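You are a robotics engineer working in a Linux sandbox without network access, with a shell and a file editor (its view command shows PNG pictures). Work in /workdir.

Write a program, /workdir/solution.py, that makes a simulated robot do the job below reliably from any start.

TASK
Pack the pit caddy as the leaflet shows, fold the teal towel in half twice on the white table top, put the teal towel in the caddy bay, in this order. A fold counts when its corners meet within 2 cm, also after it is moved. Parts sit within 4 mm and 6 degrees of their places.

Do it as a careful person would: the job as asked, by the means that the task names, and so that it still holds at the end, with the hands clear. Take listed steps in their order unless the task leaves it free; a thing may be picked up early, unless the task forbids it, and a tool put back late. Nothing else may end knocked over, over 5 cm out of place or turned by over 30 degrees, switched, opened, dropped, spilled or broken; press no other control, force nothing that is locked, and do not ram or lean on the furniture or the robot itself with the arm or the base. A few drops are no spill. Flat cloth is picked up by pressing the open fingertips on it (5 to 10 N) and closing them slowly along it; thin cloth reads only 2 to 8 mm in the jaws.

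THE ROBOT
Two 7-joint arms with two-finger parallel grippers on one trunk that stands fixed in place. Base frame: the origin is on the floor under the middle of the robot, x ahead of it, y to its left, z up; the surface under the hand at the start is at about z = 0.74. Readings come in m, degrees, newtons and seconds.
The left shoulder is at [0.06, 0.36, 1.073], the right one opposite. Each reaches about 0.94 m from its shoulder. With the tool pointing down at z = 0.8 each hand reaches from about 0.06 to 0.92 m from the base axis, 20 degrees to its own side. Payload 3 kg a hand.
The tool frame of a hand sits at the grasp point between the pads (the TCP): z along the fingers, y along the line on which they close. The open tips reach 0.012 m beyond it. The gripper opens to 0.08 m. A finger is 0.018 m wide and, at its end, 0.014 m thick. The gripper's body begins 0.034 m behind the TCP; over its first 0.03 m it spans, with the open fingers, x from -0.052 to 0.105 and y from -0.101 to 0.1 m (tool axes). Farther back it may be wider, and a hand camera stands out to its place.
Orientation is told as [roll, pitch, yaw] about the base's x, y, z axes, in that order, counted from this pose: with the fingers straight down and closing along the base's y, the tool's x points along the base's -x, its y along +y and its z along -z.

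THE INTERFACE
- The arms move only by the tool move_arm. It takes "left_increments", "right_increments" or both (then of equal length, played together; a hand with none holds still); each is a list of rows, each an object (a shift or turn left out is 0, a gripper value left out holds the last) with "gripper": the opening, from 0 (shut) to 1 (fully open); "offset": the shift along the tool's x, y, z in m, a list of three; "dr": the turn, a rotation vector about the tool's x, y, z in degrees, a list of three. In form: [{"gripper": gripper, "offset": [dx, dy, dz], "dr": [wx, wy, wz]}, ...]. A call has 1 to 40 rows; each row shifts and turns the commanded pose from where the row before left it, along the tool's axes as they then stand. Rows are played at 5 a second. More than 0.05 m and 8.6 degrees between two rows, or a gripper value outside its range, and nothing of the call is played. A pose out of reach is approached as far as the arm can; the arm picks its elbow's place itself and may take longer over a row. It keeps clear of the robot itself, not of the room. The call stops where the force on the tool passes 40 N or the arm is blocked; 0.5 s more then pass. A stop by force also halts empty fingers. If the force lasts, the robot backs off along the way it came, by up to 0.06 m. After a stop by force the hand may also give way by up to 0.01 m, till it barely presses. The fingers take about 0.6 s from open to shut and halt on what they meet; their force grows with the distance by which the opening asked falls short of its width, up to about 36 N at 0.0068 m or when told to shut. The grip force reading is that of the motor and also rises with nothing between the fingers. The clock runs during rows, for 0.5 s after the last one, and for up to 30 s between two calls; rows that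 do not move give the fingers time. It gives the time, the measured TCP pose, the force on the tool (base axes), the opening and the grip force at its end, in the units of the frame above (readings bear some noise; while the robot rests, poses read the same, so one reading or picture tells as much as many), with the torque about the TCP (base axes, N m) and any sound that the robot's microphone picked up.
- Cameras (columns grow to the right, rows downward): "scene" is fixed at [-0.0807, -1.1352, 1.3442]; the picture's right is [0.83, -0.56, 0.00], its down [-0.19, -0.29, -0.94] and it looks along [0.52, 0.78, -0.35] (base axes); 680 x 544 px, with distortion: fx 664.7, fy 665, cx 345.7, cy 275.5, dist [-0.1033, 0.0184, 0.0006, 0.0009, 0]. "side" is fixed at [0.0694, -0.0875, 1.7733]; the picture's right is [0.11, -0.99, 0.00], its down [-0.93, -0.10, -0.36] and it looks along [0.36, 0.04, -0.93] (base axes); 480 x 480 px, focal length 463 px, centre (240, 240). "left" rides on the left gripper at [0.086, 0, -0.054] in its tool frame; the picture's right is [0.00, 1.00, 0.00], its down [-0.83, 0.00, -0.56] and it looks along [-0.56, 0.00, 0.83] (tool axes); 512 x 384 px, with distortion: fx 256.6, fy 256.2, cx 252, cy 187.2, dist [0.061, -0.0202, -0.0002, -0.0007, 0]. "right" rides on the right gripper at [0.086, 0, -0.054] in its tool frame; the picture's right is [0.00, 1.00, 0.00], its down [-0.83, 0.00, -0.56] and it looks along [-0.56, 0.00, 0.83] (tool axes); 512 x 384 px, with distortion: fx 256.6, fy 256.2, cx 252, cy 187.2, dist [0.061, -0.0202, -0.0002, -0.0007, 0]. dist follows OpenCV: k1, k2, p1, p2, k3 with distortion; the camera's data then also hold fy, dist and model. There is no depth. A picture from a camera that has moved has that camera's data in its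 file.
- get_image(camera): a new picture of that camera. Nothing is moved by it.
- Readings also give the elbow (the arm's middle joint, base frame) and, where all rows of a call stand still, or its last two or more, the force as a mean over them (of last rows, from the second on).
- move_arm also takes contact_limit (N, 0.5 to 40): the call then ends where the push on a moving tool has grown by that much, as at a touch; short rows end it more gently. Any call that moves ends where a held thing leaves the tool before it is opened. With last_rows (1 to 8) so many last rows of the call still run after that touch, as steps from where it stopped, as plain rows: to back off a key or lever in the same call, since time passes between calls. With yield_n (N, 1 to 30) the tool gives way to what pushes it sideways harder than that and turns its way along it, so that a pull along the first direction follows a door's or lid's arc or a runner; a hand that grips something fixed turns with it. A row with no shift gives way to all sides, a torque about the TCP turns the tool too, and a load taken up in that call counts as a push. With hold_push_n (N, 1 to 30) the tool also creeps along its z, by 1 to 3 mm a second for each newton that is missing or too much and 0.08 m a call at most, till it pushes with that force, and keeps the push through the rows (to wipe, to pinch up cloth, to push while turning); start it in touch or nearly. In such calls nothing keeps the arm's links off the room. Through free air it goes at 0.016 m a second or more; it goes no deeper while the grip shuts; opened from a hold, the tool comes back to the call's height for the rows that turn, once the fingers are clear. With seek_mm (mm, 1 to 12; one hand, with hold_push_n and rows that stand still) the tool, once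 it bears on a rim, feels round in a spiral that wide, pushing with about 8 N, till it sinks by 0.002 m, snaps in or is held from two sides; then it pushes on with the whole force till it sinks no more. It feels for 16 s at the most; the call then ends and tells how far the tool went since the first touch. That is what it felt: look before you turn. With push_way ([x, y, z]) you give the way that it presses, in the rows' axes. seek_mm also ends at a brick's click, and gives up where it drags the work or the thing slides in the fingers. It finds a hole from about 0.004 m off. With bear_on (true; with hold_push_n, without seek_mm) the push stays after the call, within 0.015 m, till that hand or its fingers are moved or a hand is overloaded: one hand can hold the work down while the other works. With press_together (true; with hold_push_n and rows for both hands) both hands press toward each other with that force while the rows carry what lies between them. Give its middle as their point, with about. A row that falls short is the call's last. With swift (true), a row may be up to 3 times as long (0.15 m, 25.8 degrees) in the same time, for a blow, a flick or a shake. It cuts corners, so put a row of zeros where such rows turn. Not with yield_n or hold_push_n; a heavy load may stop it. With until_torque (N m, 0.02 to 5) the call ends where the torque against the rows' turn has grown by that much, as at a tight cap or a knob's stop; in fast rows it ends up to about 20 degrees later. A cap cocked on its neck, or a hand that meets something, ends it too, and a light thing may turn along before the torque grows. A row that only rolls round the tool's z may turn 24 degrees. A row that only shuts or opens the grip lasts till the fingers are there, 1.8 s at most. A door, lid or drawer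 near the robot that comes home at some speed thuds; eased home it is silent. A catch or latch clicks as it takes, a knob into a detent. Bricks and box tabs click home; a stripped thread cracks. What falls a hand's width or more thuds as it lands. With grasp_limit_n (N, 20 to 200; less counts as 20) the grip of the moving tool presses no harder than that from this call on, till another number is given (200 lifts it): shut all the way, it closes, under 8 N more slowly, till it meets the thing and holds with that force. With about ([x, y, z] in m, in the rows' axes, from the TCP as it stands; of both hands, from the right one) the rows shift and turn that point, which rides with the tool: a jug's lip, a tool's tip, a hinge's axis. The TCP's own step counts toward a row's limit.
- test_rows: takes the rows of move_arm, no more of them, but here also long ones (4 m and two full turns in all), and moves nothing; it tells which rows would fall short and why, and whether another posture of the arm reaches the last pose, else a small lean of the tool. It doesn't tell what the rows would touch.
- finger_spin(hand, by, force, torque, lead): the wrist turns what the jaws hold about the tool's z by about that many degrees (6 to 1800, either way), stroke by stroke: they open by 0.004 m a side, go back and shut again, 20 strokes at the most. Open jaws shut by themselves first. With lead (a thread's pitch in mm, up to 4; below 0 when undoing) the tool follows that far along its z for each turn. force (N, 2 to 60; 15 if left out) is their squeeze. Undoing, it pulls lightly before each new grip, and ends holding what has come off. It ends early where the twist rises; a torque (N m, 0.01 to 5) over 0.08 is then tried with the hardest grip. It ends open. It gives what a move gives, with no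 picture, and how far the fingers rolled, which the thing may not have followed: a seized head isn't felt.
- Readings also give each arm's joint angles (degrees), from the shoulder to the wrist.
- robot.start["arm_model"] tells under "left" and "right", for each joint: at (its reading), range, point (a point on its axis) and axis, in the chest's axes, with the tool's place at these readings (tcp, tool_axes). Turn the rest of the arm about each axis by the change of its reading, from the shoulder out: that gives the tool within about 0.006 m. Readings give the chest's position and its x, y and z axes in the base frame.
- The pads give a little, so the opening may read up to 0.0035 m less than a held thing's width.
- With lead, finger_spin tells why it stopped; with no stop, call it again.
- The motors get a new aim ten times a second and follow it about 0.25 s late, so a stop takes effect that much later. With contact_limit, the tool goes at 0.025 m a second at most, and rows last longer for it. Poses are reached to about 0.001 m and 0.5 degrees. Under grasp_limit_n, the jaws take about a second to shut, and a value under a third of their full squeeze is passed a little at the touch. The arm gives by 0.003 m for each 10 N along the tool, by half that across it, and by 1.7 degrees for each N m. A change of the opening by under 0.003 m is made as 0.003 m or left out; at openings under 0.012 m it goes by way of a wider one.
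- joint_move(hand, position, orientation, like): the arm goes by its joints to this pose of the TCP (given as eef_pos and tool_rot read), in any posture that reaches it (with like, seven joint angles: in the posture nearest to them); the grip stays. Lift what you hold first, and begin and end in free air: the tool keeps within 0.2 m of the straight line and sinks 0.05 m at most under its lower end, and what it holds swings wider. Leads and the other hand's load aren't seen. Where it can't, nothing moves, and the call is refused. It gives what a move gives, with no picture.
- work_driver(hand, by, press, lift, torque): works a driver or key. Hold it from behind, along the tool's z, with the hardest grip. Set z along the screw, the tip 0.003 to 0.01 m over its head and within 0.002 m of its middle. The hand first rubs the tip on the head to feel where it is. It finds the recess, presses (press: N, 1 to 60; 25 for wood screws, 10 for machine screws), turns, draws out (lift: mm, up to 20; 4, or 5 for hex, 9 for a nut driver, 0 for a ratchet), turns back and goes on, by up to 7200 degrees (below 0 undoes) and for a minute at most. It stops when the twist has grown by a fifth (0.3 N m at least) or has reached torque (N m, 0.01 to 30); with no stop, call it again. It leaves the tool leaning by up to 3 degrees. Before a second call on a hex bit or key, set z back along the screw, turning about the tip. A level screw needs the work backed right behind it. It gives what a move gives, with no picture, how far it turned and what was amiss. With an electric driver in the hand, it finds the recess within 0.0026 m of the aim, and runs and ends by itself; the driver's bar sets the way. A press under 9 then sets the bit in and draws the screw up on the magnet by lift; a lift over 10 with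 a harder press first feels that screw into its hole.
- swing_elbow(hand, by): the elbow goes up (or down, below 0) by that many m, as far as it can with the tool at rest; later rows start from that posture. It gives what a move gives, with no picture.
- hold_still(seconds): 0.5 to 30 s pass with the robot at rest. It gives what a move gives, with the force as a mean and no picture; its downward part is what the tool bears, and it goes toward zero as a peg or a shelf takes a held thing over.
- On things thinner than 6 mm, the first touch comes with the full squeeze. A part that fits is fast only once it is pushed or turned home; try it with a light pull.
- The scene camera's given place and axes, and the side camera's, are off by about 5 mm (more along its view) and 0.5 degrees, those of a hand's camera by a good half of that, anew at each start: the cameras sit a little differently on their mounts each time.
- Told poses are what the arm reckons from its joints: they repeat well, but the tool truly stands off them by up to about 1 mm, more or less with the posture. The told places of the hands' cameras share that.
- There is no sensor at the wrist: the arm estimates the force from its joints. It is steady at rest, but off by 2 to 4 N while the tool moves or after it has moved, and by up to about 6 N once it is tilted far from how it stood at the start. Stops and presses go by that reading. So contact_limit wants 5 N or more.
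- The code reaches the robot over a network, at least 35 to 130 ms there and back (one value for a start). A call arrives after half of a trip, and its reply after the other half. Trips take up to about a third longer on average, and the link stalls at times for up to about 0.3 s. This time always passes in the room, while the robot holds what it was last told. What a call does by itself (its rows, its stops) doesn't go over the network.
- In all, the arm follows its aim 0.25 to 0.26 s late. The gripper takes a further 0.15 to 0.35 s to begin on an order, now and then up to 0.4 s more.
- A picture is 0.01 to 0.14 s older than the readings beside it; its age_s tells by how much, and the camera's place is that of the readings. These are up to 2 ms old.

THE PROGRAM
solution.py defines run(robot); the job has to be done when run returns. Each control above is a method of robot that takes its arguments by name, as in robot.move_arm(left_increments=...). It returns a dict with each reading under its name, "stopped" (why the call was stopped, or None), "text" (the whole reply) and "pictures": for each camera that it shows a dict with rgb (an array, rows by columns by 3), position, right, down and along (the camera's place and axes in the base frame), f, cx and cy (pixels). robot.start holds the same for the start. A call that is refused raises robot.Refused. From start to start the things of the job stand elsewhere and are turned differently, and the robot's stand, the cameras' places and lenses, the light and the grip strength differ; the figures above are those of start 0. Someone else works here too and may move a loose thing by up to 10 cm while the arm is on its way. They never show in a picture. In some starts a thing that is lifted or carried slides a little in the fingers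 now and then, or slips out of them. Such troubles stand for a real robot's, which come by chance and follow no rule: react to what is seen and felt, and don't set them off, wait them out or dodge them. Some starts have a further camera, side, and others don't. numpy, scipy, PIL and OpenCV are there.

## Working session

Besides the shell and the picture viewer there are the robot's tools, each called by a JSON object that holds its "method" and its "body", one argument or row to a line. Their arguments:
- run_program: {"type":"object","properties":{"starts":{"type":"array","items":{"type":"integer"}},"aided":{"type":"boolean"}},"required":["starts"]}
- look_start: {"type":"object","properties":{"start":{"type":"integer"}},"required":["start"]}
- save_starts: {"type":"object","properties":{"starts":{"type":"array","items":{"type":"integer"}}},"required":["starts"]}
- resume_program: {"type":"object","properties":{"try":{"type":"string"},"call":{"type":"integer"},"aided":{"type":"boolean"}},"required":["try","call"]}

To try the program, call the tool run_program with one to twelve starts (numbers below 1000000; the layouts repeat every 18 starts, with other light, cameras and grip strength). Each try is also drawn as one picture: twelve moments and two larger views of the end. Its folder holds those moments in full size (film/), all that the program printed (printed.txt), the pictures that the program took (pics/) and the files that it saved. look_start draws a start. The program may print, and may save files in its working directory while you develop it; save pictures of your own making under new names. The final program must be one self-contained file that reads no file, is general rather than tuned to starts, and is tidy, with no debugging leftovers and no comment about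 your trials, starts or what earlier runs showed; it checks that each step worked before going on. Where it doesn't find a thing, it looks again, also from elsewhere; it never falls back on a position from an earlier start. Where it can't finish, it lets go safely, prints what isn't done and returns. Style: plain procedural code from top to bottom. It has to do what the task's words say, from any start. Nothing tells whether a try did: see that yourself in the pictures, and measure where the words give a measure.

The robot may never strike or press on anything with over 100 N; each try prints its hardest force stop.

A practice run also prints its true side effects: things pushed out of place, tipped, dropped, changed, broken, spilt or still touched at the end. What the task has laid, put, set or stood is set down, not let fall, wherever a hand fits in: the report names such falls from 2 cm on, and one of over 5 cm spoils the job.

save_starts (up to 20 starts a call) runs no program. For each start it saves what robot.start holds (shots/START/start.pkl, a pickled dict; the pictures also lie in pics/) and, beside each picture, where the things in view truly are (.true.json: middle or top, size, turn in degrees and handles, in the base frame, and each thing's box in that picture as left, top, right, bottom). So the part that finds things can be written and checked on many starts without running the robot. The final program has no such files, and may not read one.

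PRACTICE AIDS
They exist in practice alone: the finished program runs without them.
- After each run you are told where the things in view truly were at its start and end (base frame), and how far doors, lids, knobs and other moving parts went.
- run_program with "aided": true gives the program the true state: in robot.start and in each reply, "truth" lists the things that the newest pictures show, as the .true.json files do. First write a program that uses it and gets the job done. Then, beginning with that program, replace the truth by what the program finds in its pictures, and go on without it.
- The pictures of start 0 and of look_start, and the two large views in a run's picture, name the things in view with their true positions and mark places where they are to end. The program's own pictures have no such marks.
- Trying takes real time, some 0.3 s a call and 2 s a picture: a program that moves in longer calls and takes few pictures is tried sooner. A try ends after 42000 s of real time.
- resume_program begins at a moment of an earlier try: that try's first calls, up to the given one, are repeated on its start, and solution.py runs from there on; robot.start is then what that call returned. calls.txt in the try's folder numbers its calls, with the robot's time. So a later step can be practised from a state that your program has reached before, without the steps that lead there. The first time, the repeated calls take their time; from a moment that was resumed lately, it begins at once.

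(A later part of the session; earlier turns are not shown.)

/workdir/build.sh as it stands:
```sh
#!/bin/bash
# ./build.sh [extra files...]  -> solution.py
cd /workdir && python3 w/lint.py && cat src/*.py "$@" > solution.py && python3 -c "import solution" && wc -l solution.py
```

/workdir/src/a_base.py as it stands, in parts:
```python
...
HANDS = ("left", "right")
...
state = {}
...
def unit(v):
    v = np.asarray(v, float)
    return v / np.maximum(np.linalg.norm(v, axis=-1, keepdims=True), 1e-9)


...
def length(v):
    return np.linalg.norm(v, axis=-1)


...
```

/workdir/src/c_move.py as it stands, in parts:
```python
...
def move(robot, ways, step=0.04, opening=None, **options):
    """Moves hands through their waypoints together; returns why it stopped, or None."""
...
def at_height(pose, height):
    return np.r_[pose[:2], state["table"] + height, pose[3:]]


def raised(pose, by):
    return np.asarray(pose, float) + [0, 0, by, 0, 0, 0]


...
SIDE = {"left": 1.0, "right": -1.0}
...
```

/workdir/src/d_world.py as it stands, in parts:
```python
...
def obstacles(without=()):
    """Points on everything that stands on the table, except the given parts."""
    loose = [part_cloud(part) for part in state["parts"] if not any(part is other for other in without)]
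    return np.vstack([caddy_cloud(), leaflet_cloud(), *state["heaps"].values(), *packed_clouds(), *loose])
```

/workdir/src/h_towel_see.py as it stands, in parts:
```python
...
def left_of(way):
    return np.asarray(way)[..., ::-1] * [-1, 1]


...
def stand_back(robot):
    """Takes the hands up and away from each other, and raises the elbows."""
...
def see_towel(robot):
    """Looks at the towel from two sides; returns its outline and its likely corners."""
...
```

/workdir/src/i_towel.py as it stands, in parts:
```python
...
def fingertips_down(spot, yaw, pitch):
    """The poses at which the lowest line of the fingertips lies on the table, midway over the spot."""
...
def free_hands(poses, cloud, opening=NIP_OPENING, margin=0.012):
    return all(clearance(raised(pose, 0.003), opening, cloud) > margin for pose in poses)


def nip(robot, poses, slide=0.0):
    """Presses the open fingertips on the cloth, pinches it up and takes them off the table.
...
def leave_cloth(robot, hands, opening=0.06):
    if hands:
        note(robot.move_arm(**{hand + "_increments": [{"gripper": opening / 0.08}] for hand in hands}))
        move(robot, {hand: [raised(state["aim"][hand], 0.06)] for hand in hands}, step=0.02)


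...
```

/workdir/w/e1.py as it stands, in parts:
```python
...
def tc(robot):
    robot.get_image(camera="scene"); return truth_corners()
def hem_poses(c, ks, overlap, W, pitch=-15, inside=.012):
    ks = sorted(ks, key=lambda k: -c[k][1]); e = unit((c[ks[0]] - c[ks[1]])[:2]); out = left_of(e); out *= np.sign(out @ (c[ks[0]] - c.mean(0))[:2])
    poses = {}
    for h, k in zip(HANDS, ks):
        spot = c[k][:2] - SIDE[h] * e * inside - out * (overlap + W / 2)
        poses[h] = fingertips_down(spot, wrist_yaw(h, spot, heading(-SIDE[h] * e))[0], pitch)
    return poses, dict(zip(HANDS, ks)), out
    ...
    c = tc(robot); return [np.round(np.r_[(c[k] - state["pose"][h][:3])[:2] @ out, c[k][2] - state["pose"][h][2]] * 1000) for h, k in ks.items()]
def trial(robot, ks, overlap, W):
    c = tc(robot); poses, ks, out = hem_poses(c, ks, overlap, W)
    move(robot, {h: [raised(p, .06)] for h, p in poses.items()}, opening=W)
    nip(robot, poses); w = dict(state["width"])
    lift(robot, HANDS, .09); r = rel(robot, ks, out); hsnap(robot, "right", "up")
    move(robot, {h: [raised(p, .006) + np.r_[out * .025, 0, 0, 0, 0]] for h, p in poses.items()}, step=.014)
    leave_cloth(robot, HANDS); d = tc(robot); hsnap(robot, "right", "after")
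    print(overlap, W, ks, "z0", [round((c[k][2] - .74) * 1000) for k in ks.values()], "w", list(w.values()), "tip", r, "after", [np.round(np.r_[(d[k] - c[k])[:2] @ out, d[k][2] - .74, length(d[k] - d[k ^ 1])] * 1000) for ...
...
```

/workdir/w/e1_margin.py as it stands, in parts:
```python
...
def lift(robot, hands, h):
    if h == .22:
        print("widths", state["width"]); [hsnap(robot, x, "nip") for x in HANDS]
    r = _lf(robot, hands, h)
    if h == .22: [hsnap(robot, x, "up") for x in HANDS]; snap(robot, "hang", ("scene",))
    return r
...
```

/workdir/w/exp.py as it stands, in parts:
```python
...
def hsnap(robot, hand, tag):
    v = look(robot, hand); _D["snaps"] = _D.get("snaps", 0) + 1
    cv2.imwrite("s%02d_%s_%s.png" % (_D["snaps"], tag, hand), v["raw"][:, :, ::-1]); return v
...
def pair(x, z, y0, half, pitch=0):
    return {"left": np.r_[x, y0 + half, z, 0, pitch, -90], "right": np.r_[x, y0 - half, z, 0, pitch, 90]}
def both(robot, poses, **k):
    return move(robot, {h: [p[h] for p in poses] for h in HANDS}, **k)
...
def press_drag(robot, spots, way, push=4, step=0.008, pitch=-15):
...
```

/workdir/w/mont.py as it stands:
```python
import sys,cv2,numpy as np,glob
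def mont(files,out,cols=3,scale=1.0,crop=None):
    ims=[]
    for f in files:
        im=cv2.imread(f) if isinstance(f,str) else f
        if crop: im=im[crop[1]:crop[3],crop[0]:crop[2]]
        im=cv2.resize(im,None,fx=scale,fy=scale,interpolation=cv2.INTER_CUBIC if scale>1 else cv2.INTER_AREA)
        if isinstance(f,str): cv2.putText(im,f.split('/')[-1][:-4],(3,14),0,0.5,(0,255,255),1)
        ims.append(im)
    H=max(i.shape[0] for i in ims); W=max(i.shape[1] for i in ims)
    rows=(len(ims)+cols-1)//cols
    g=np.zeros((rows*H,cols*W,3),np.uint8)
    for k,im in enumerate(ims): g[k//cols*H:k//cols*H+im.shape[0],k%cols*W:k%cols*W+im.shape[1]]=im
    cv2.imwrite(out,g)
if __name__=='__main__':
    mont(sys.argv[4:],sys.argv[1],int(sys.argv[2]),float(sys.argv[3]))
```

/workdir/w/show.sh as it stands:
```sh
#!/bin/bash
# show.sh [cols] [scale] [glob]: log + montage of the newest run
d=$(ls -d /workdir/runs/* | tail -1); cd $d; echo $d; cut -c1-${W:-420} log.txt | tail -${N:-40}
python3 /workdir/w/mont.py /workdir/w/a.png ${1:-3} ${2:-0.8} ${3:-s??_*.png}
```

```bash
cd /workdir; grep -E "STOP|nip" runs/068_start27/log.txt | cut -c1-330; N=0 w/show.sh 4 0.7
```

```text
  25  775.6 nip  {left:[  0.5284   0.1028   0.7539   0.     -15.     -79.6551],right:[  0.5911  -0.2406   0.7539   0.     -15.     100.3449]} -> True {left:0.0025,right:0.0025} 
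  39  792.5 nip  {left:[  0.3113   0.0681   0.7539   0.     -15.     -78.0965],right:[  0.386   -0.2865   0.7539   0.     -15.     101.9035]} -> True {left:0.0025,right:0.0025} 
  52  803.9  STOP stopped in row 1 (left hand): touch; the commanded pose now lies on the row's line, as far along as the tool got [] [l, [0.4984 0.1057 0.7832], [-0.1 -1.  -1. ], 0.0398] [r, [ 0.5718 -0.2403  0.7807], [-0.9  0.7  0.2], 0.0403]
  54  810.3 nip  {left:[  0.4982   0.1058   0.7539   0.     -15.     -77.967 ],right:[  0.5719  -0.2398   0.7539   0.     -15.     102.033 ]} -> False {left:0,right:0} 
  67  822.5  STOP stopped in row 1 (right hand): touch; the commanded pose now lies on the row's line, as far along as the tool got [] [l, [0.2985 0.0624 0.7663], [-0.8  0.9 -1.4], 0.0403] [r, [ 0.3728 -0.2858  0.7668], [-2.6  0.9  0.3], 0.0403]
  69  833.7 nip  {left:[  0.2991   0.0627   0.7539   0.     -15.     -78.2018],right:[  0.3719  -0.2859   0.7539   0.     -15.     101.7982]} -> True {left:0.0028,right:0.0048} 
  85  860.5  STOP stopped in row 1 (left hand): the held thing left the tool; the commanded pose is now the measured one [] [l, [0.4663 0.0994 0.7591], [-0.6  2.   0.4], 0] [r, [ 0.5392 -0.2494  0.7599], [-2.   2.4 -0.1], 0.0014]
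  85  862.2 nip  {left:[  0.4658   0.0996   0.7539   0.     -15.     -78.3748],right:[  0.5377  -0.25     0.7539   0.     -15.     101.6252]} -> False {left:0,right:0.0014} 
 101  881.8  STOP stopped in row 1 (right hand): the force on the tool passed its limit at 94 N (the readings are from after the stop); the commanded pose is now the measured one [] [l, [0.2655 0.0283 0.7559], [ 1.  -1.6 -1.2], 0.0025] [r, [ 0.3209 -0.3019  0.7578], [-1.6 -0.3  2.5], 0.0011]
 101  882.5 nip  {left:[  0.2649   0.0286   0.7539   0.     -15.     -80.0547],right:[  0.3228  -0.3018   0.7539   0.     -15.      99.9453]} -> False {left:0.0025,right:0.0011} 
 102  882.5 STOP stopped in row 1 (right hand): the force on the tool passed its limit at 132 N (the readings are from after the stop); the commanded pose is now the measured one [] [l, [0.2661 0.0282 0.756 ], [-1.2  0.8  0.8], 0.0025] [r, [ 0.321  -0.2998  0.7564], [ 1.   3.2 -2.1], 0.0011]
 105  883.2 STOP stopped in row 1 (right hand): the force on the tool passed its limit at 52 N (the readings are from after the stop); the commanded pose is now the measured one [] [l, [0.2657 0.0289 0.7556], [ 0.9  0.2 -1.3], 0.0025] [r, [ 0.3192 -0.2959  0.756 ], [ 1.4  1.8 -0.2], 0.0011]
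 106  884.9 STOP stopped in row 1 (right hand): the force on the tool passed its limit at 102 N (the readings are from after the stop); the commanded pose is now the measured one [] [l, [0.2673 0.028  0.7556], [ 3.6 -1.2 -0.5], 0.0596] [r, [ 0.3174 -0.2954  0.7578], [-4.9  0.1  0.3], 0.0367]
 107  885.6 STOP stopped in row 1 (right hand): the force on the tool passed its limit at 128 N (the readings are from after the stop); the commanded pose is now the measured one [] [l, [0.2676 0.0284 0.7557], [ 1.   1.7 -1.7], 0.0596] [r, [ 0.3197 -0.2938  0.756 ], [ 3.   2.  -1.6], 0]
 110  886.3 STOP stopped in row 1 (right hand): the force on the tool passed its limit at 120 N (the readings are from after the stop); the commanded pose is now the measured one [] [l, [0.2671 0.0281 0.7555], [ 3.  -0.3 -0.4], 0.0596] [r, [ 0.3202 -0.2933  0.7578], [-1.  -1.9  0.5], 0]
 111  888.3 STOP stopped in row 1 (right hand): the force on the tool passed its limit at 97 N (the readings are from after the stop); the commanded pose is now the measured one [] [r, [ 0.32   -0.2917  0.756 ], [1.5 1.6 0.6], 0]
 112  889.0 STOP stopped in row 1 (right hand): the force on the tool passed its limit at 75 N (the readings are from after the stop); the commanded pose is now the measured one [] [l, [0.2675 0.0289 0.7561], [ 0.9 -1.   0.4], 0.0596]
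/workdir/runs/068_start27
```

View /workdir/w/a.png

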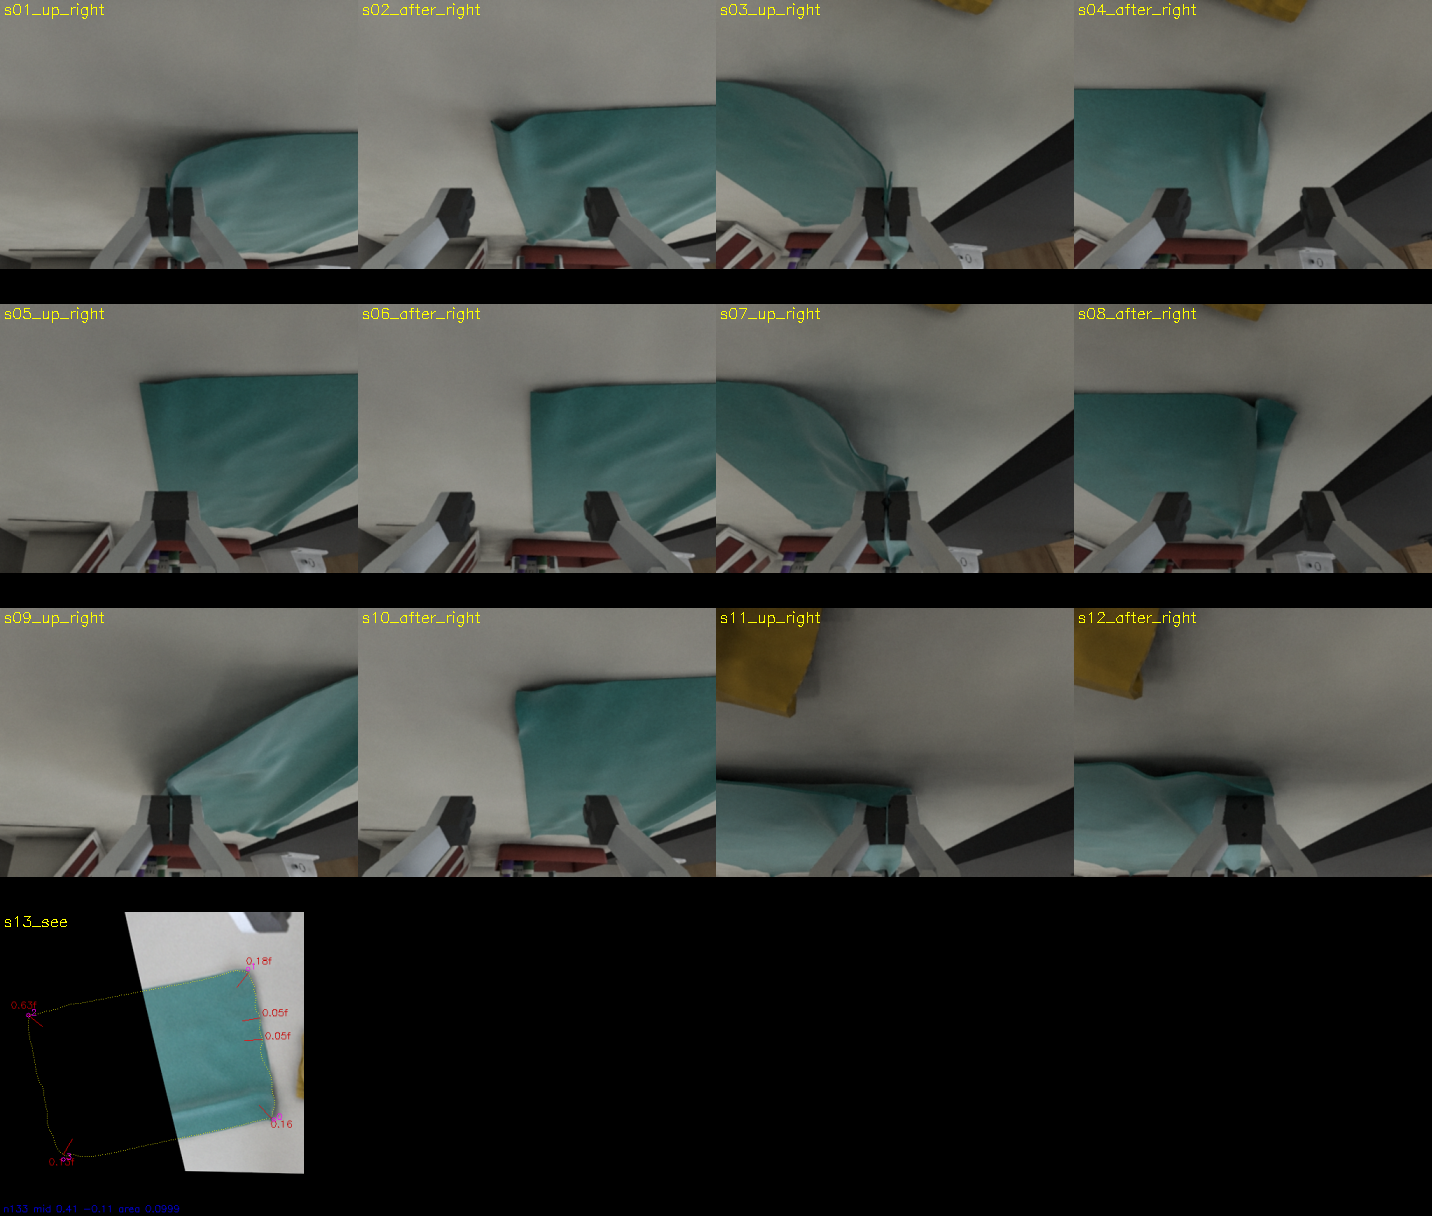

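```bash
cd /workdir
python3 - <<'E'
s=open('/workdir/w/e1.py').read()
s=s[:s.index("def trial")]+'''
def gaps(robot, tag):
    c = tc(robot); print(tag, np.round((c - np.r_[c[0, :2], .74]) * 1000).astype(int).tolist(), "c0", np.round(c[0, :2] * 1000)); return c
def flatten_and_place(robot):
    stand_back(robot); c = tc(robot)
    e = unit((c[3] - c[0])[:2]); n = -left_of(e)
    press_drag(robot, {"left": c[3, :2] - .015 * e - .002 * n, "right": c[0, :2] + .015 * e - .002 * n}, -n * .06)
    move(robot, {h: [at_height(state["aim"][h], .12)] for h in HANDS}); c = tc(robot)
    poses, ks, out = hem_poses(c, (1, 2), -.006, .042)
    move(robot, {h: [raised(p, .06)] for h, p in poses.items()}, opening=.042); nip(robot, poses); print(state["width"])
    half = length((state["aim"]["left"] - state["aim"]["right"])[:2]) / 2
    lift(robot, HANDS, .28); both(robot, [pair(.47, 1.02, -.12, half, -15)], step=.02)
    both(robot, [pair(x, .754 + z, -.12, half, -15) for x, z in ((.47, .235), (.54, .2), (.73, .02), (.74, .006))], step=.014)
    leave_cloth(robot, HANDS); gaps(robot, "laid")
def pics(robot, tag, hands=HANDS):
    for h in hands: hsnap(robot, h, tag)
def experiment(robot):
    flatten_and_place(robot); c = tc(robot); pics(robot, "laid")
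    poses, ks, out = hem_poses(c, (1, 2), -.006, .042)
    move(robot, {h: [raised(p, .06)] for h, p in poses.items()}, opening=.042); nip(robot, poses); print(state["width"])
    c = gaps(robot, "nipped"); e = unit((c[3] - c[0])[:2]); ways = {}
    for h in HANDS:
        a = state["aim"][h]; b = fingertips_down(c[ks[h] ^ 1][:2] - SIDE[h] * e * .012 + out * .032, a[5], -15)
        ways[h] = [np.r_[(a + (b - a) * s)[:2], b[2] + z, a[3:]] for s, z in ((.2, .06), (.5, .095), (.78, .06), (1, .008))]
    move(robot, {h: w[:3] for h, w in ways.items()}, step=.014); pics(robot, "hover"); gaps(robot, "hover")
    move(robot, {h: w[3:] for h, w in ways.items()}, step=.014); gaps(robot, "down")
    leave_cloth(robot, HANDS, .08); pics(robot, "released"); c = gaps(robot, "released")
    see_towel(robot)
'''
open('/workdir/w/e1.py','w').write(s)
E
./build.sh w/dev.py w/exp.py w/e1.py | tail -1
```

```text
2399 solution.py
```

{"method": "resume_program", "body": {
  "try": "064_start27",
  "call": 484,
  "aided": true
}}

```text
start 27: the program ran to its end; ended at 807 s after 55 calls; force stops 3, the hardest at 40 N; side effects: none; picture: runs/069_start27/film.png
truly, at the start (base frame, m): white dish wheel middle [0.271, 0.147, 0.752], turned -86.0 degrees; white dish wheel middle [0.394, 0.13, 0.752], turned -109.0 degrees; white dish wheel middle [0.595, 0.062, 0.752], turned -1.0 degrees; white dish wheel middle [0.485, 0.068, 0.752], turned -14.0 degrees; red oil bottle middle [0.324, 0.05, 0.784], turned 107.0 degrees; yellow oil bottle middle [0.343, -0.082, 0.784], turned -135.0 degrees; green oil bottle middle [0.599, 0.227, 0.784], turned -31.0 degrees; purple oil bottle middle [0.398, 0.052, 0.784], turned -70.0 degrees; short race pack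 middle [0.519, -0.044, 0.788], turned -52.0 degrees; short race pack middle [0.424, -0.026, 0.788], turned -128.0 degrees; teal towel middle [0.687, -0.143, 0.761], its own corners [[0.659, -0.113, 0.741], [0.605, -0.196, 0.743], [0.79, -0.18, 0.741], [0.752, -0.027, 0.754]], 25% lying open; white table top top [0.55, -0.1, 0.74], turned -90.0 degrees; caddy bay top [0.358, 0.33, 0.744], turned -90.0 degrees; pit caddy middle [0.41, 0.33, 0.799], turned -90.0 degrees; leaflet middle [0.736, 0.327, 0.873], turned -90.0 degrees
truly, at the end (base frame, m): white dish wheel middle [0.503, 0.417, 0.806], turned -85.0 degrees; white dish wheel middle [0.503, 0.418, 0.831], turned 103.0 degrees; white dish wheel middle [0.503, 0.418, 0.781], turned 159.0 degrees; white dish wheel middle [0.503, 0.418, 0.756], turned -143.0 degrees; red oil bottle middle [0.477, 0.358, 0.788], turned 37.0 degrees; yellow oil bottle middle [0.529, 0.358, 0.788], turned 171.0 degrees; green oil bottle middle [0.478, 0.228, 0.788], turned -1.0 degrees; purple oil bottle middle [0.53, 0.227, 0.788], turned -102.0 degrees; short race pack middle [0.503, 0.272, 0.792], turned -90.0 degrees; short race pack middle [0.503, 0.314, 0.792], turned -90.0 degrees; teal towel middle [0.458, -0.082, 0.741], its own corners [[0.356, -0.298, 0.743], [0.626, -0.25, 0.741], [0.549, 0.126, 0.757], [0.286, 0.088, 0.741]], 99% lying open; white table top top [0.55, -0.1, 0.74], turned -90.0 degrees; caddy bay top [0.357, 0.33, 0.744], turned -90.0 degrees; pit caddy middle [0.409, 0.33, 0.799], turned -90.0 degrees; yellow club t-shirt middle [0.425, -0.458, 0.776], its own corners (two of the hem, then the upper outer ends) [[0.346, -0.458, 0.742], [0.417, -0.447, 0.742], [0.472, -0.55, 0.741], [0.37, -0.375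, 0.741]], the middle of its top edge [0.506, -0.47, 0.745], 19% lying open
{'left': 0.0, 'right': 0.0}
laid [[0, 0, 2], [272, 46, 1], [197, 422, 17], [-66, 384, 1]] c0 [ 352. -296.]
{'left': 0.0, 'right': 0.0}
nipped [[0, 0, 3], [270, 48, 1], [193, 424, 17], [-70, 386, 1]] c0 [ 356. -298.]
hover [[0, 0, 3], [270, 48, 1], [193, 424, 17], [-70, 386, 1]] c0 [ 356. -298.]
down [[0, 0, 3], [270, 48, 1], [193, 424, 17], [-70, 386, 1]] c0 [ 356. -298.]
released [[0, 0, 3], [270, 48, 1], [193, 424, 17], [-70, 386, 1]] c0 [ 356. -298.]
```

```bash
cd /workdir; grep -E "STOP|nip" runs/069_start27/log.txt | cut -c1-230; N=0 w/show.sh 4 0.7
```

```text
  20  759.4  STOP stopped in row 1 (left hand): the force on the tool passed its limit at 40 N (the readings are from after the stop); the commanded pose is now the measured one [] [l, [0.5372 0.1062 0.7875], [ 0.5 -0.4 -0.2], 0.0
  21  760.4  STOP stopped in row 1 (left hand): touch; the commanded pose now lies on the row's line, as far along as the tool got [] [l, [0.5366 0.1054 0.7859], [-1.7  0.   0.1], 0.042] [r, [ 0.6051 -0.2348  0.7827], [-2.1  1.2  
  23  766.0 nip  {left:[  0.5377   0.1058   0.7539   0.     -15.     -78.7194],right:[  0.6058  -0.2357   0.7539   0.     -15.     101.2806]} -> False {left:0,right:0} 
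  26  771.5 STOP stopped in row 29 (left hand): the force on the tool passed its limit at 40 N (the readings are from after the stop); the commanded pose is now the measured one [] [l, [0.7188 0.0547 0.7836], [ 0.8  0.5 -1.8], 0.0
  34  783.0  STOP stopped in row 2 (left hand): the force on the tool passed its limit at 40 N (the readings are from after the stop); the commanded pose is now the measured one [] [l, [0.5378 0.1053 0.7875], [ 0.6  1.2 -0.1], 0.0
  35  784.2  STOP stopped in row 1 (left hand): touch; the commanded pose now lies on the row's line, as far along as the tool got [] [l, [0.5379 0.1048 0.7857], [-1.2  0.5 -1.5], 0.0423] [r, [ 0.605  -0.2355  0.7831], [-0.2  0.9 
  37  790.5 nip  {left:[  0.5377   0.1058   0.7539   0.     -15.     -78.7194],right:[  0.6058  -0.2357   0.7539   0.     -15.     101.2806]} -> False {left:0,right:0} 
/workdir/runs/069_start27
```

View /workdir/w/a.png

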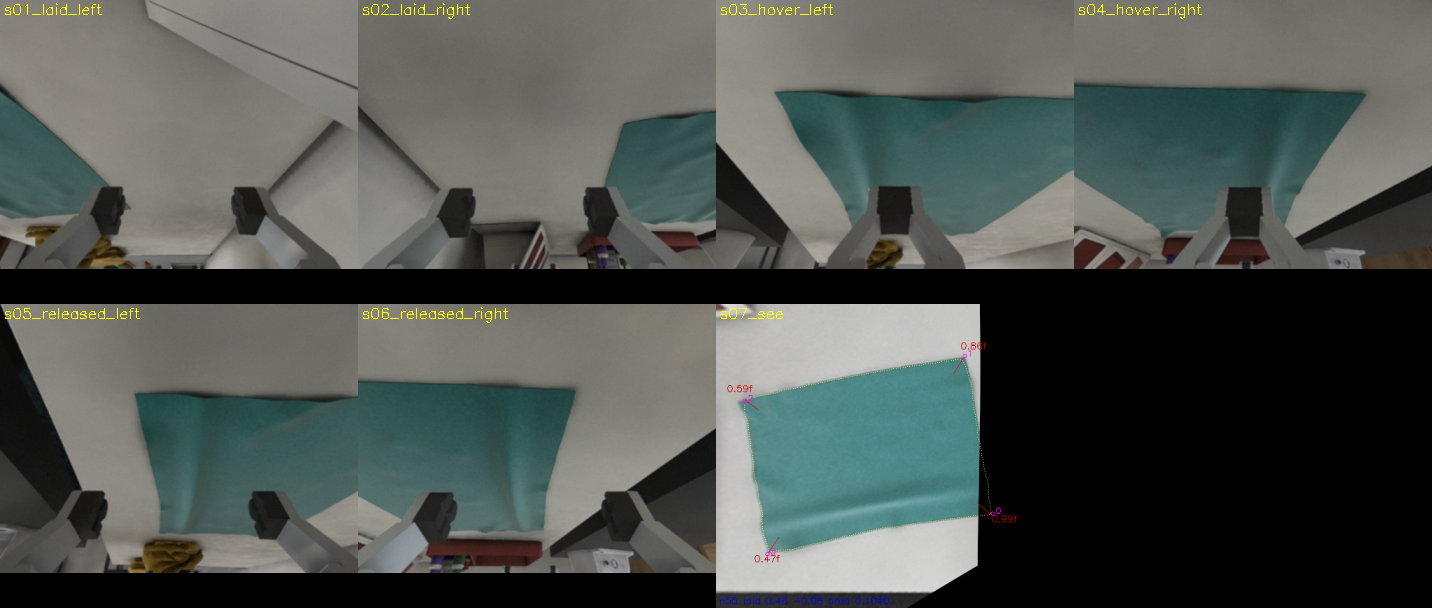

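```bash
cd /workdir; python3 - <<'E'
s=open('/workdir/w/e1.py').read()
s=s.replace("-n * .06)","-n * .075 + [0, -.05])").replace("-.12, half","-.15, half").replace("(.47, .235), (.54, .2), (.73, .02), (.74, .006)","(.47, .235), (.53, .2), (.72, .02), (.73, .006)")
s=s.replace("poses, ks, out = hem_poses(c, (1, 2), -.006, .042)\n    move(robot, {h: [raised(p, .06)] for h, p in poses.items()}, opening=.042); nip(robot, poses); print(state[\"width\"])\n    half","poses, ks, out = hem_poses(c, (1, 2), -.006, .042); print(free_hands(poses.values(), obstacles()))\n    move(robot, {h: [raised(p, .06)] for h, p in poses.items()}, opening=.042); assert nip(robot, poses); print(state[\"width\"])\n    half")
open('/workdir/w/e1.py','w').write(s)
E
./build.sh w/dev.py w/exp.py w/e1.py | tail -1
```

```text
2399 solution.py
```

{"method": "resume_program", "body": {
  "try": "064_start27",
  "call": 484,
  "aided": true
}}

```text
start 27: the program ran to its end; ended at 834 s after 80 calls; force stops 0; side effects: none; picture: runs/070_start27/film.png
truly, at the start (base frame, m): white dish wheel middle [0.271, 0.147, 0.752], turned -86.0 degrees; white dish wheel middle [0.394, 0.13, 0.752], turned -109.0 degrees; white dish wheel middle [0.595, 0.062, 0.752], turned -1.0 degrees; white dish wheel middle [0.485, 0.068, 0.752], turned -14.0 degrees; red oil bottle middle [0.324, 0.05, 0.784], turned 107.0 degrees; yellow oil bottle middle [0.343, -0.082, 0.784], turned -135.0 degrees; green oil bottle middle [0.599, 0.227, 0.784], turned -31.0 degrees; purple oil bottle middle [0.398, 0.052, 0.784], turned -70.0 degrees; short race pack middle [0.519, -0.044, 0.788], turned -52.0 degrees; short race pack middle [0.424, -0.026, 0.788], turned -128.0 degrees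; teal towel middle [0.687, -0.143, 0.761], its own corners [[0.659, -0.113, 0.741], [0.605, -0.196, 0.743], [0.79, -0.18, 0.741], [0.752, -0.027, 0.754]], 25% lying open; white table top top [0.55, -0.1, 0.74], turned -90.0 degrees; caddy bay top [0.358, 0.33, 0.744], turned -90.0 degrees; pit caddy middle [0.41, 0.33, 0.799], turned -90.0 degrees; leaflet middle [0.736, 0.327, 0.873], turned -90.0 degrees
truly, at the end (base frame, m): white dish wheel middle [0.503, 0.417, 0.806], turned -85.0 degrees; white dish wheel middle [0.503, 0.418, 0.831], turned 103.0 degrees; white dish wheel middle [0.503, 0.418, 0.781], turned 159.0 degrees; white dish wheel middle [0.503, 0.418, 0.756], turned -143.0 degrees; red oil bottle middle [0.477, 0.358, 0.788], turned 37.0 degrees; yellow oil bottle middle [0.529, 0.358, 0.788], turned 171.0 degrees; green oil bottle middle [0.478, 0.228, 0.788], turned -1.0 degrees; purple oil bottle middle [0.529, 0.228, 0.788], turned -104.0 degrees; short race pack middle [0.503, 0.272, 0.792], turned -90.0 degrees; short race pack middle [0.503, 0.314, 0.792], turned -90.0 degrees; teal towel middle [0.462, -0.136, 0.741], its own corners [[0.359, -0.353, 0.744], [0.623, -0.304, 0.741], [0.564, 0.076, 0.754], [0.296, 0.036, 0.741]], 99% lying open; white table top top [0.55, -0.1, 0.74], turned -90.0 degrees; caddy bay top [0.357, 0.33, 0.744], turned -90.0 degrees; yellow club t-shirt middle [0.418, -0.464, 0.771], its own corners (two of the hem, then the upper outer ends) [[0.345, -0.457, 0.742], [0.417, -0.447, 0.742], [0.472, -0.55, 0.741], [0.37, -0.375, 0.741]], the middle of its top edge [0.506, -0.47, 0.745], 21% lying open
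True
{'left': 0.0022, 'right': 0.0025}
laid [[0, 0, 4], [264, 49, 1], [205, 429, 14], [-63, 389, 1]] c0 [ 359. -353.]
{'left': 0.0417, 'right': 0.0417}
nipped [[0, 0, 4], [264, 49, 1], [205, 429, 14], [-63, 389, 1]] c0 [ 359. -353.]
hover [[0, 0, 4], [264, 49, 1], [205, 429, 14], [-63, 389, 1]] c0 [ 359. -353.]
down [[0, 0, 4], [264, 49, 1], [205, 429, 14], [-63, 389, 1]] c0 [ 359. -353.]
released [[0, 0, 4], [264, 49, 1], [205, 429, 14], [-63, 389, 1]] c0 [ 359. -353.]
```

```bash
cd /workdir; grep -E "STOP|nip" runs/070_start27/log.txt | cut -c1-230; N=0 w/show.sh 4 0.7
```

```text
  23  771.2 nip  {left:[  0.5246   0.0619   0.7539   0.     -15.     -79.1878],right:[  0.59    -0.2805   0.7539   0.     -15.     100.8122]} -> True {left:0.0022,right:0.0025} 
  35  781.2 nip  {left:[  0.5519   0.0563   0.7539   0.     -15.     -81.1745],right:[  0.6055  -0.2889   0.7539   0.     -15.      98.8255]} -> False {left:0.0417,right:0.0417} 
/workdir/runs/070_start27
```

View /workdir/w/a.png

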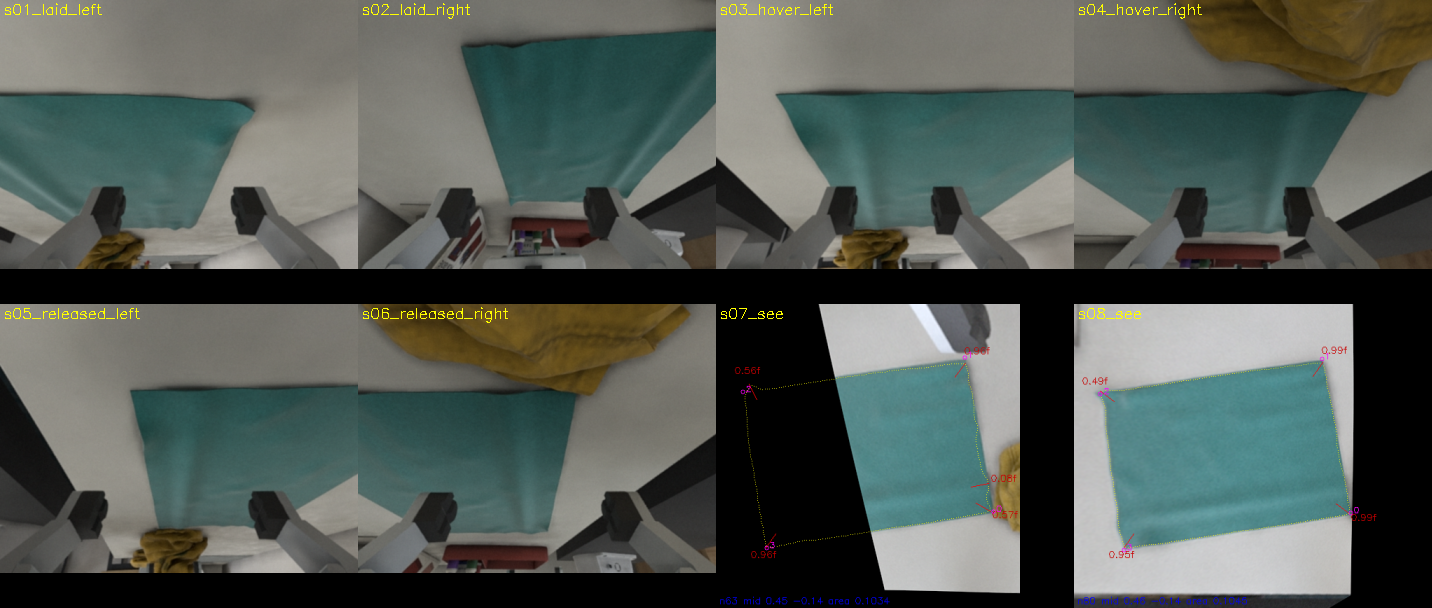

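```bash
cd /workdir; cut -c1-330 runs/070_start27/log.txt | head -24; sed -n '/^def unwind/,/^def /p;/^def hop/,/^def /p;/^def rest_pose/,/^def /p;/^def park/,/^def /p;/^def obstacles/,/^def /p' src/*.py
```

```text
   2  730.9 SWING stand_back left [-0.0479, 0.223, 1.349] [-0.034, 0.2571, 1.368] [ 151.   38. -124.  133.   35.   73.  -80.] [ 160.   32. -130.  134.   29.   69.  -76.]
   3  731.9 SWING stand_back right [0.1282, -0.346, 1.392] [0.1282, -0.346, 1.392] [  4.  -2.   7. 117.   3.  65. -81.] [  4.  -2.   7. 117.   3.  65. -81.]
   6  737.0 UNWIND unwind left [0.0941, 0.197, 1.354] [0.0549, 0.3401, 1.399] [ 104.   36. -120.  131.   21.   88.  -32.] [-21. -16.  12. 132.   0.  84. -10.]
   9  742.6 SWING stand_back left [0.0549, 0.3401, 1.399] [0.0549, 0.3401, 1.399] [-21. -16.  12. 132.   0.  84. -10.] [-21. -16.  12. 132.   0.  84. -10.]
  10  743.5 SWING stand_back right [0.0709, -0.3679, 1.399] [0.0709, -0.3679, 1.399] [-16. -12.  -3. 129.  -7.  82. -17.] [-16. -12.  -3. 129.  -7.  82. -17.]
  15  751.8 move None [] [l, [0.2715 0.0162 0.7556], [0.9 1.4 5.1], 0, [ 0.04 -0.21  0.21], [  0.3 -14.8 -80.7]] [r, [ 0.3306 -0.3306  0.7552], [0.8 2.4 3.2], 0, [-0.01 -0.08  0.02], [ -0.3 -15.3  99.6]]
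  19  758.5 TEXT left hand out of reach, approached as far as the arm can: row 7 (row 7: joint 6, 7 at its end (1 is at the shoulder); short by 0.027 m and 1.0 degrees)
  20  760.6  TEXT left hand out of reach, approached as far as the arm can: row 2 (row 2: joint 6, 7 at its end (1 is at the shoulder); short by 0.011 m and 1.0 degrees)
  21  761.6  move None [] [l, [0.5244 0.0618 0.7581], [-0.9  0.4  1. ], 0.042] [r, [ 0.5901 -0.2809  0.7589], [-1.1  1.   0.3], 0.0423]
  22  763.5  move None [] [l, [0.5251 0.0615 0.7556], [-0.8 -0.2  5.5], 0.0022, [ 0.07 -0.13  0.03], [ -0.1 -15.2 -79. ]] [r, [ 0.5903 -0.2812  0.755 ], [-0.2  1.2  3.7], 0.0025, [-0.07  0.14  0.05], [  0.2 -14.6 100.8]]
  23  771.2 nip  {left:[  0.5246   0.0619   0.7539   0.     -15.     -79.1878],right:[  0.59    -0.2805   0.7539   0.     -15.     100.8122]} -> True {left:0.0022,right:0.0025} 
  24  771.2 TEXT left hand out of reach, approached as far as the arm can: row 2 (row 2: joint 6, 7 at its end (1 is at the shoulder); short by 0.018 m and 1.0 degrees)
  25  772.2 TEXT left hand out of reach, approached as far as the arm can: row 2 (row 2: joint 6, 7 at its end (1 is at the shoulder); short by 0.019 m and 1.0 degrees)
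  26  773.1 TEXT left hand out of reach, approached as far as the arm can: row 2 (row 2: joint 6, 7 at its end (1 is at the shoulder); short by 0.014 m and 1.0 degrees)
  28  775.7 TEXT left hand out of reach, approached as far as the arm can: row 2 (row 2: joint 6, 7 at its end (1 is at the shoulder); short by 0.016 m and 1.0 degrees)
  33  776.7 TEXT left hand out of reach, approached as far as the arm can: row 1 (row 1: joint 6, 7 at its end (1 is at the shoulder); short by 0.018 m and 1.0 degrees)
  34  778.3  TEXT left hand out of reach, approached as far as the arm can: row 1 (row 1: joint 6, 7 at its end (1 is at the shoulder); short by 0.009 m and 1.0 degrees)
  35  779.2  TEXT left hand out of reach, approached as far as the arm can: row 1 (row 1: joint 6, 7 at its end (1 is at the shoulder); short by 0.011 m and 1.0 degrees)
  35  779.2  move None [] [l, [0.5271 0.0577 0.7923], [0.9 0.2 0.3], 0.0417] [r, [ 0.5978 -0.2896  0.7922], [-1.8  0.3  0.3], 0.0417]
  35  781.2 nip  {left:[  0.5519   0.0563   0.7539   0.     -15.     -81.1745],right:[  0.6055  -0.2889   0.7539   0.     -15.      98.8255]} -> False {left:0.0417,right:0.0417} 
  48  790.1 TEXT left hand out of reach, approached as far as the arm can: row 4 (row 4: joint 5, 6 at its end (1 is at the shoulder); short by 0.01 m and 1.0 degrees)
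  50  793.3 TEXT left hand out of reach, approached as far as the arm can: row 1 (row 1: joint 5, 6 at its end (1 is at the shoulder); short by 0.015 m and 0.0 degrees)
  52  794.9 TEXT left hand out of reach, approached as far as the arm can: row 1 (row 1: joint 5, 6 at its end (1 is at the shoulder); short by 0.019 m and 0.0 degrees)
  53  795.6 SWING stand_back left [0.1859, 0.315, 1.371] [0.1859, 0.315, 1.371] [ -16.   15.   71.  126.  164.  -33. -195.] [ -16.   15.   71.  126.  164.  -33. -195.]
def obstacles(without=()):
    """Points on everything that stands on the table, except the given parts."""
    loose = [part_cloud(part) for part in state["parts"] if not any(part is other for other in without)]
    return np.vstack([caddy_cloud(), leaflet_cloud(), *state["heaps"].values(), *packed_clouds(), *loose])


# ---------------------------------------------------------------- finding the rigid things

def likeness(views, groups, feet, axes, in_view=0.03, unseen=0.0):
def rest_pose(hand):
    """Where a hand waits, out of the other one's way."""
    y = max(0.42, state["caddy"][1] + 0.05) if hand == "left" else -0.52
    return np.array([0.44, y, state["table"] + 0.34, 0, 20, 0])


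def hop(robot, goals, **options):
def hop(robot, goals, **options):
    """Moves hands to their poses, straight up first where they are low."""
    ways = {}
    for hand, goal in goals.items():
        here = state["aim"][hand]
        ways[hand] = [np.r_[here[:2], max(here[2], min(goal[2], state["table"] + SAFE_HEIGHT)), here[3:]], goal]
    return move(robot, ways, **options)


def park(robot):
def park(robot):
    """Takes both hands to where they wait, one at a time if the arms are in each other's way."""
    if hop(robot, {hand: rest_pose(hand) for hand in HANDS}, opening=0.08):
        for hand in HANDS * 2:
            go(robot, hand, state["aim"][hand] + [0, 0.08 * SIDE[hand], 0, 0, 0, 0], rest_pose(hand), step=0.02)


def unwind(robot):
def unwind(robot):
    """Turns back a shoulder that has wound itself up toward its stop."""
    for hand in HANDS:
        if abs(state["reply"][hand + "_joint angles"][2]) > 90:
            park(robot)
            pose, wrist = state["aim"][hand], state["reply"][hand + "_joint angles"][3:]
            with suppress(robot.Refused):
                note(robot.joint_move(hand=hand, position=pose[:3].tolist(), orientation=pose[3:].tolist(),
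                                      like=[0, 0, 0, *map(float, wrist)]), exact=[hand])


def first_looks(robot):
```

```bash
cd /workdir; cp -r src w/src_bak_070; sed -n 1,100p src/d_world.py; sed -n '/^def heap_cloud/,/^def /p;/^def look(/,/^def /p;/^def look_from/,/^def /p;/^def follow_caddy/,/^def /p' src/*.py; cat w/ed.py
```

```text
# ---------------------------------------------------------------- the things and their shapes

BOTTLE_COLOURS = ("purple", "green", "yellow", "red")
CADDY_HALF = np.array([0.1478, 0.1277])
CADDY_CORNER, RIM_HEIGHT, FOOT_HEIGHT, FOOT_INSET = 0.012, 0.0355, 0.0015, 0.002
CADDY_WALL, CADDY_FLOOR, CADDY_DIVIDER = 0.037, 0.004, 0.042
POST, POST_TOP = np.array([0.094, 0.088]), 0.118
SOCKETS, SOCKET_TOP = (np.array([0.094, -0.016]), np.array([0.094, -0.058])), 0.036
RINGS = {"yellow": np.array([0.120, 0.028]), "red": np.array([0.068, 0.028]),
         "purple": np.array([0.120, -0.102]), "green": np.array([0.068, -0.102])}
RING_TOP, RING_RADII = 0.028, (0.0144, 0.0180)
BAY, BAY_HALF = np.array([-0.052, 0.0]), np.array([0.092, 0.124])
WHEEL_RADIUS, WHEEL_HEIGHT = 0.029, 0.025
DISH_RADIUS = 0.022
PACK_SIZE, PACK_ROUNDING = np.array([0.025, 0.047, 0.096]), 0.0004
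LABEL = np.array([[-0.0202, 0.036], [0.0202, 0.036], [0.0202, 0.0865], [-0.0202, 0.0865]])
BAND, CAP = (0.030, 0.050), (0.058, 0.074)
HEIGHTS = {"wheel": WHEEL_HEIGHT, "pack": 0.096, "bottle": 0.088}
LEAFLET_HALF, LEAFLET_SLOPE = 0.21, np.array([0.150, 0.263])


def placed(frame, points):
    """Points of a thing that stands on the table at frame (x, y, yaw), in the base frame."""
    return np.asarray(points, float) @ turn(frame[2]).T + [frame[0], frame[1], state["table"]]


def in_caddy(spot, height=0.0):
    return placed(state["caddy"], [spot[0], spot[1], height])


def caddy_spots(points):
    """Where these points lie over the caddy's floor."""
    return (np.asarray(points)[..., :2] - state["caddy"][:2]) @ turn(state["caddy"][2])[:2, :2]


def span(low, high, gap):
    return np.linspace(low, high, int(np.ceil((high - low) / gap)) + 1)


def drum(radius, bottom, top):
    return np.vstack([arc(radius, z, count=max(4, int(radius / 0.0009))) for z in span(bottom, top, 0.007)])


def block(low, high, gap=0.007):
    return lattice(*[span(a, b, gap) for a, b in zip(low, high)])


def part_cloud(part):
    if part["kind"] == "wheel":
        points = np.vstack([drum(WHEEL_RADIUS, 0, WHEEL_HEIGHT), arc(0.015, WHEEL_HEIGHT, count=10)])
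    elif part["kind"] == "pack":
        points = block(PACK_SIZE * [-0.5, -0.5, 0], PACK_SIZE * [0.5, 0.5, 1], 0.0085)
    else:
        points = np.vstack([drum(0.014, 0, 0.054), drum(0.009, 0.058, 0.074), drum(0.003, 0.081, 0.088)])
    return part["foot"] + points @ part["axes"].T


def caddy_cloud():
    u, v = CADDY_HALF
    pieces = [block([x - 0.002, -v, 0.016], [x + 0.002, v, CADDY_WALL]) for x in (0.002 - u, CADDY_DIVIDER, u - 0.002)]
    pieces += [block([-u, y - 0.002, 0.016], [u, y + 0.002, CADDY_WALL]) for y in (0.002 - v, v - 0.002)]
    pieces += [drum(0.018, 0.02, RING_TOP) + np.r_[spot, 0] for spot in RINGS.values()]
    pieces += [block([-0.027, -0.016, SOCKET_TOP], [0.027, 0.016, SOCKET_TOP]) + np.r_[spot, 0] for spot in SOCKETS]
    pieces.append(drum(0.002, 0.01, POST_TOP) + np.r_[POST, 0])
    return placed(state["caddy"], np.vstack(pieces))


def leaflet_cloud():
    sheet = lattice(span(0, 1, 0.03), span(-LEAFLET_HALF, LEAFLET_HALF, 0.012))
    face = np.c_[sheet[:, 0] * LEAFLET_SLOPE[0], sheet[:, 1], sheet[:, 0] * LEAFLET_SLOPE[1]]
    stand = block([0.02, -LEAFLET_HALF, 0], [0.19, LEAFLET_HALF, 0.26], 0.02)
    stand = stand[stand[:, 2] * LEAFLET_SLOPE[0] < stand[:, 0] * LEAFLET_SLOPE[1]]
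    return placed(state["leaflet"], np.vstack([face, stand]))


def make_seats():
    """The places in the caddy, in the leaflet's order."""
    seats = [("wheel", "dark", POST, CADDY_FLOOR + level * WHEEL_HEIGHT, POST_TOP) for level in range(4)]
    seats += [("pack", "blue", spot, CADDY_FLOOR, SOCKET_TOP) for spot in SOCKETS]
    seats += [("bottle", colour, RINGS[colour], CADDY_FLOOR, RING_TOP) for colour in BOTTLE_COLOURS]
    return [dict(zip(("kind", "colour", "spot", "rest", "rim"), seat), filled=False) for seat in seats]


def seated(seat, frame=None):
    """The part as it sits in this seat, with the caddy at frame or where it was last seen."""
    frame = state["caddy"] if frame is None else frame
    return {"kind": seat["kind"], "colour": seat["colour"], "foot": placed(frame, [*seat["spot"], seat["rest"]]),
            "axes": turn(frame[2] + 90)}


def packed_clouds(frame=None):
    return [part_cloud(seated(seat, frame)) for seat in state["seats"] if seat["filled"]]


def obstacles(without=()):
    """Points on everything that stands on the table, except the given parts."""
    loose = [part_cloud(part) for part in state["parts"] if not any(part is other for other in without)]
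    return np.vstack([caddy_cloud(), leaflet_cloud(), *state["heaps"].values(), *packed_clouds(), *loose])
def look(robot, hand):
    """A new view from a hand's camera."""
    view = make_view(robot.get_image(camera=hand)["pictures"][hand], state["mount"].get(hand))
    view["pose"] = state["pose"][hand].copy()
    view["hidden"] = finger_mask(view, view["pose"], state["width"][hand])
    return view


# ---------------------------------------------------------------- moving

def note(reply, exact=()):
def heap_cloud(views, colour, cells, tallest):
    """Points in a heap of cloth: above the cells, wherever all views show its colour."""
    def shown(points):
        seen = np.array([sample(layer(view, colour), project(view, points)) for view in views])
        return np.isfinite(seen).any(axis=0) & ~(seen < 0.4).any(axis=0)

    cells = cells[shown(cells)]
    points = np.vstack([cells + UP * height for height in span(0.005, tallest, 0.012)])
    return points[shown(points)]


# ---------------------------------------------------------------- looking round

OTHER = {"left": "right", "right": "left"}
SAFE_HEIGHT = 0.30
ROOM = np.array([0.46, 0.30])  # The hands stay this near to the caddy ahead and to the left, where walls stand.


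def rest_pose(hand):
def follow_caddy(view, search=True):
    """Measures the caddy anew in this view; False if it can't be made out."""
    frame, share = refit_caddy([view], state["caddy"])
    if share < 0.55:
        frame = find_caddy([view]) if search else None
    if frame is not None:
        state["caddy"] = frame
    return frame is not None


def viewpoints():
def look_from(robot, hand, pose):
    hop(robot, {hand: pose, OTHER[hand]: rest_pose(OTHER[hand])}, opening=0.08)
    return look(robot, hand)


def table_cells(gap):
def sub(path, old, new):
    path='/workdir/'+path
    s=open(path).read(); assert s.count(old)==1,(path,old[:60],s.count(old)); open(path,'w').write(s.replace(old,new))
def setfn(path, name, new):
    """replace top-level function `name` by text new"""
    import re
    path='/workdir/'+path
    s=open(path).read(); m=re.search(r'^def %s\(.*?(?=\n\n\n|\Z)'%name,s,re.S|re.M); assert m,name
    open(path,'w').write(s[:m.start()]+new.strip('\n')+s[m.end():]+('' if s[m.end():] else '\n'))
```

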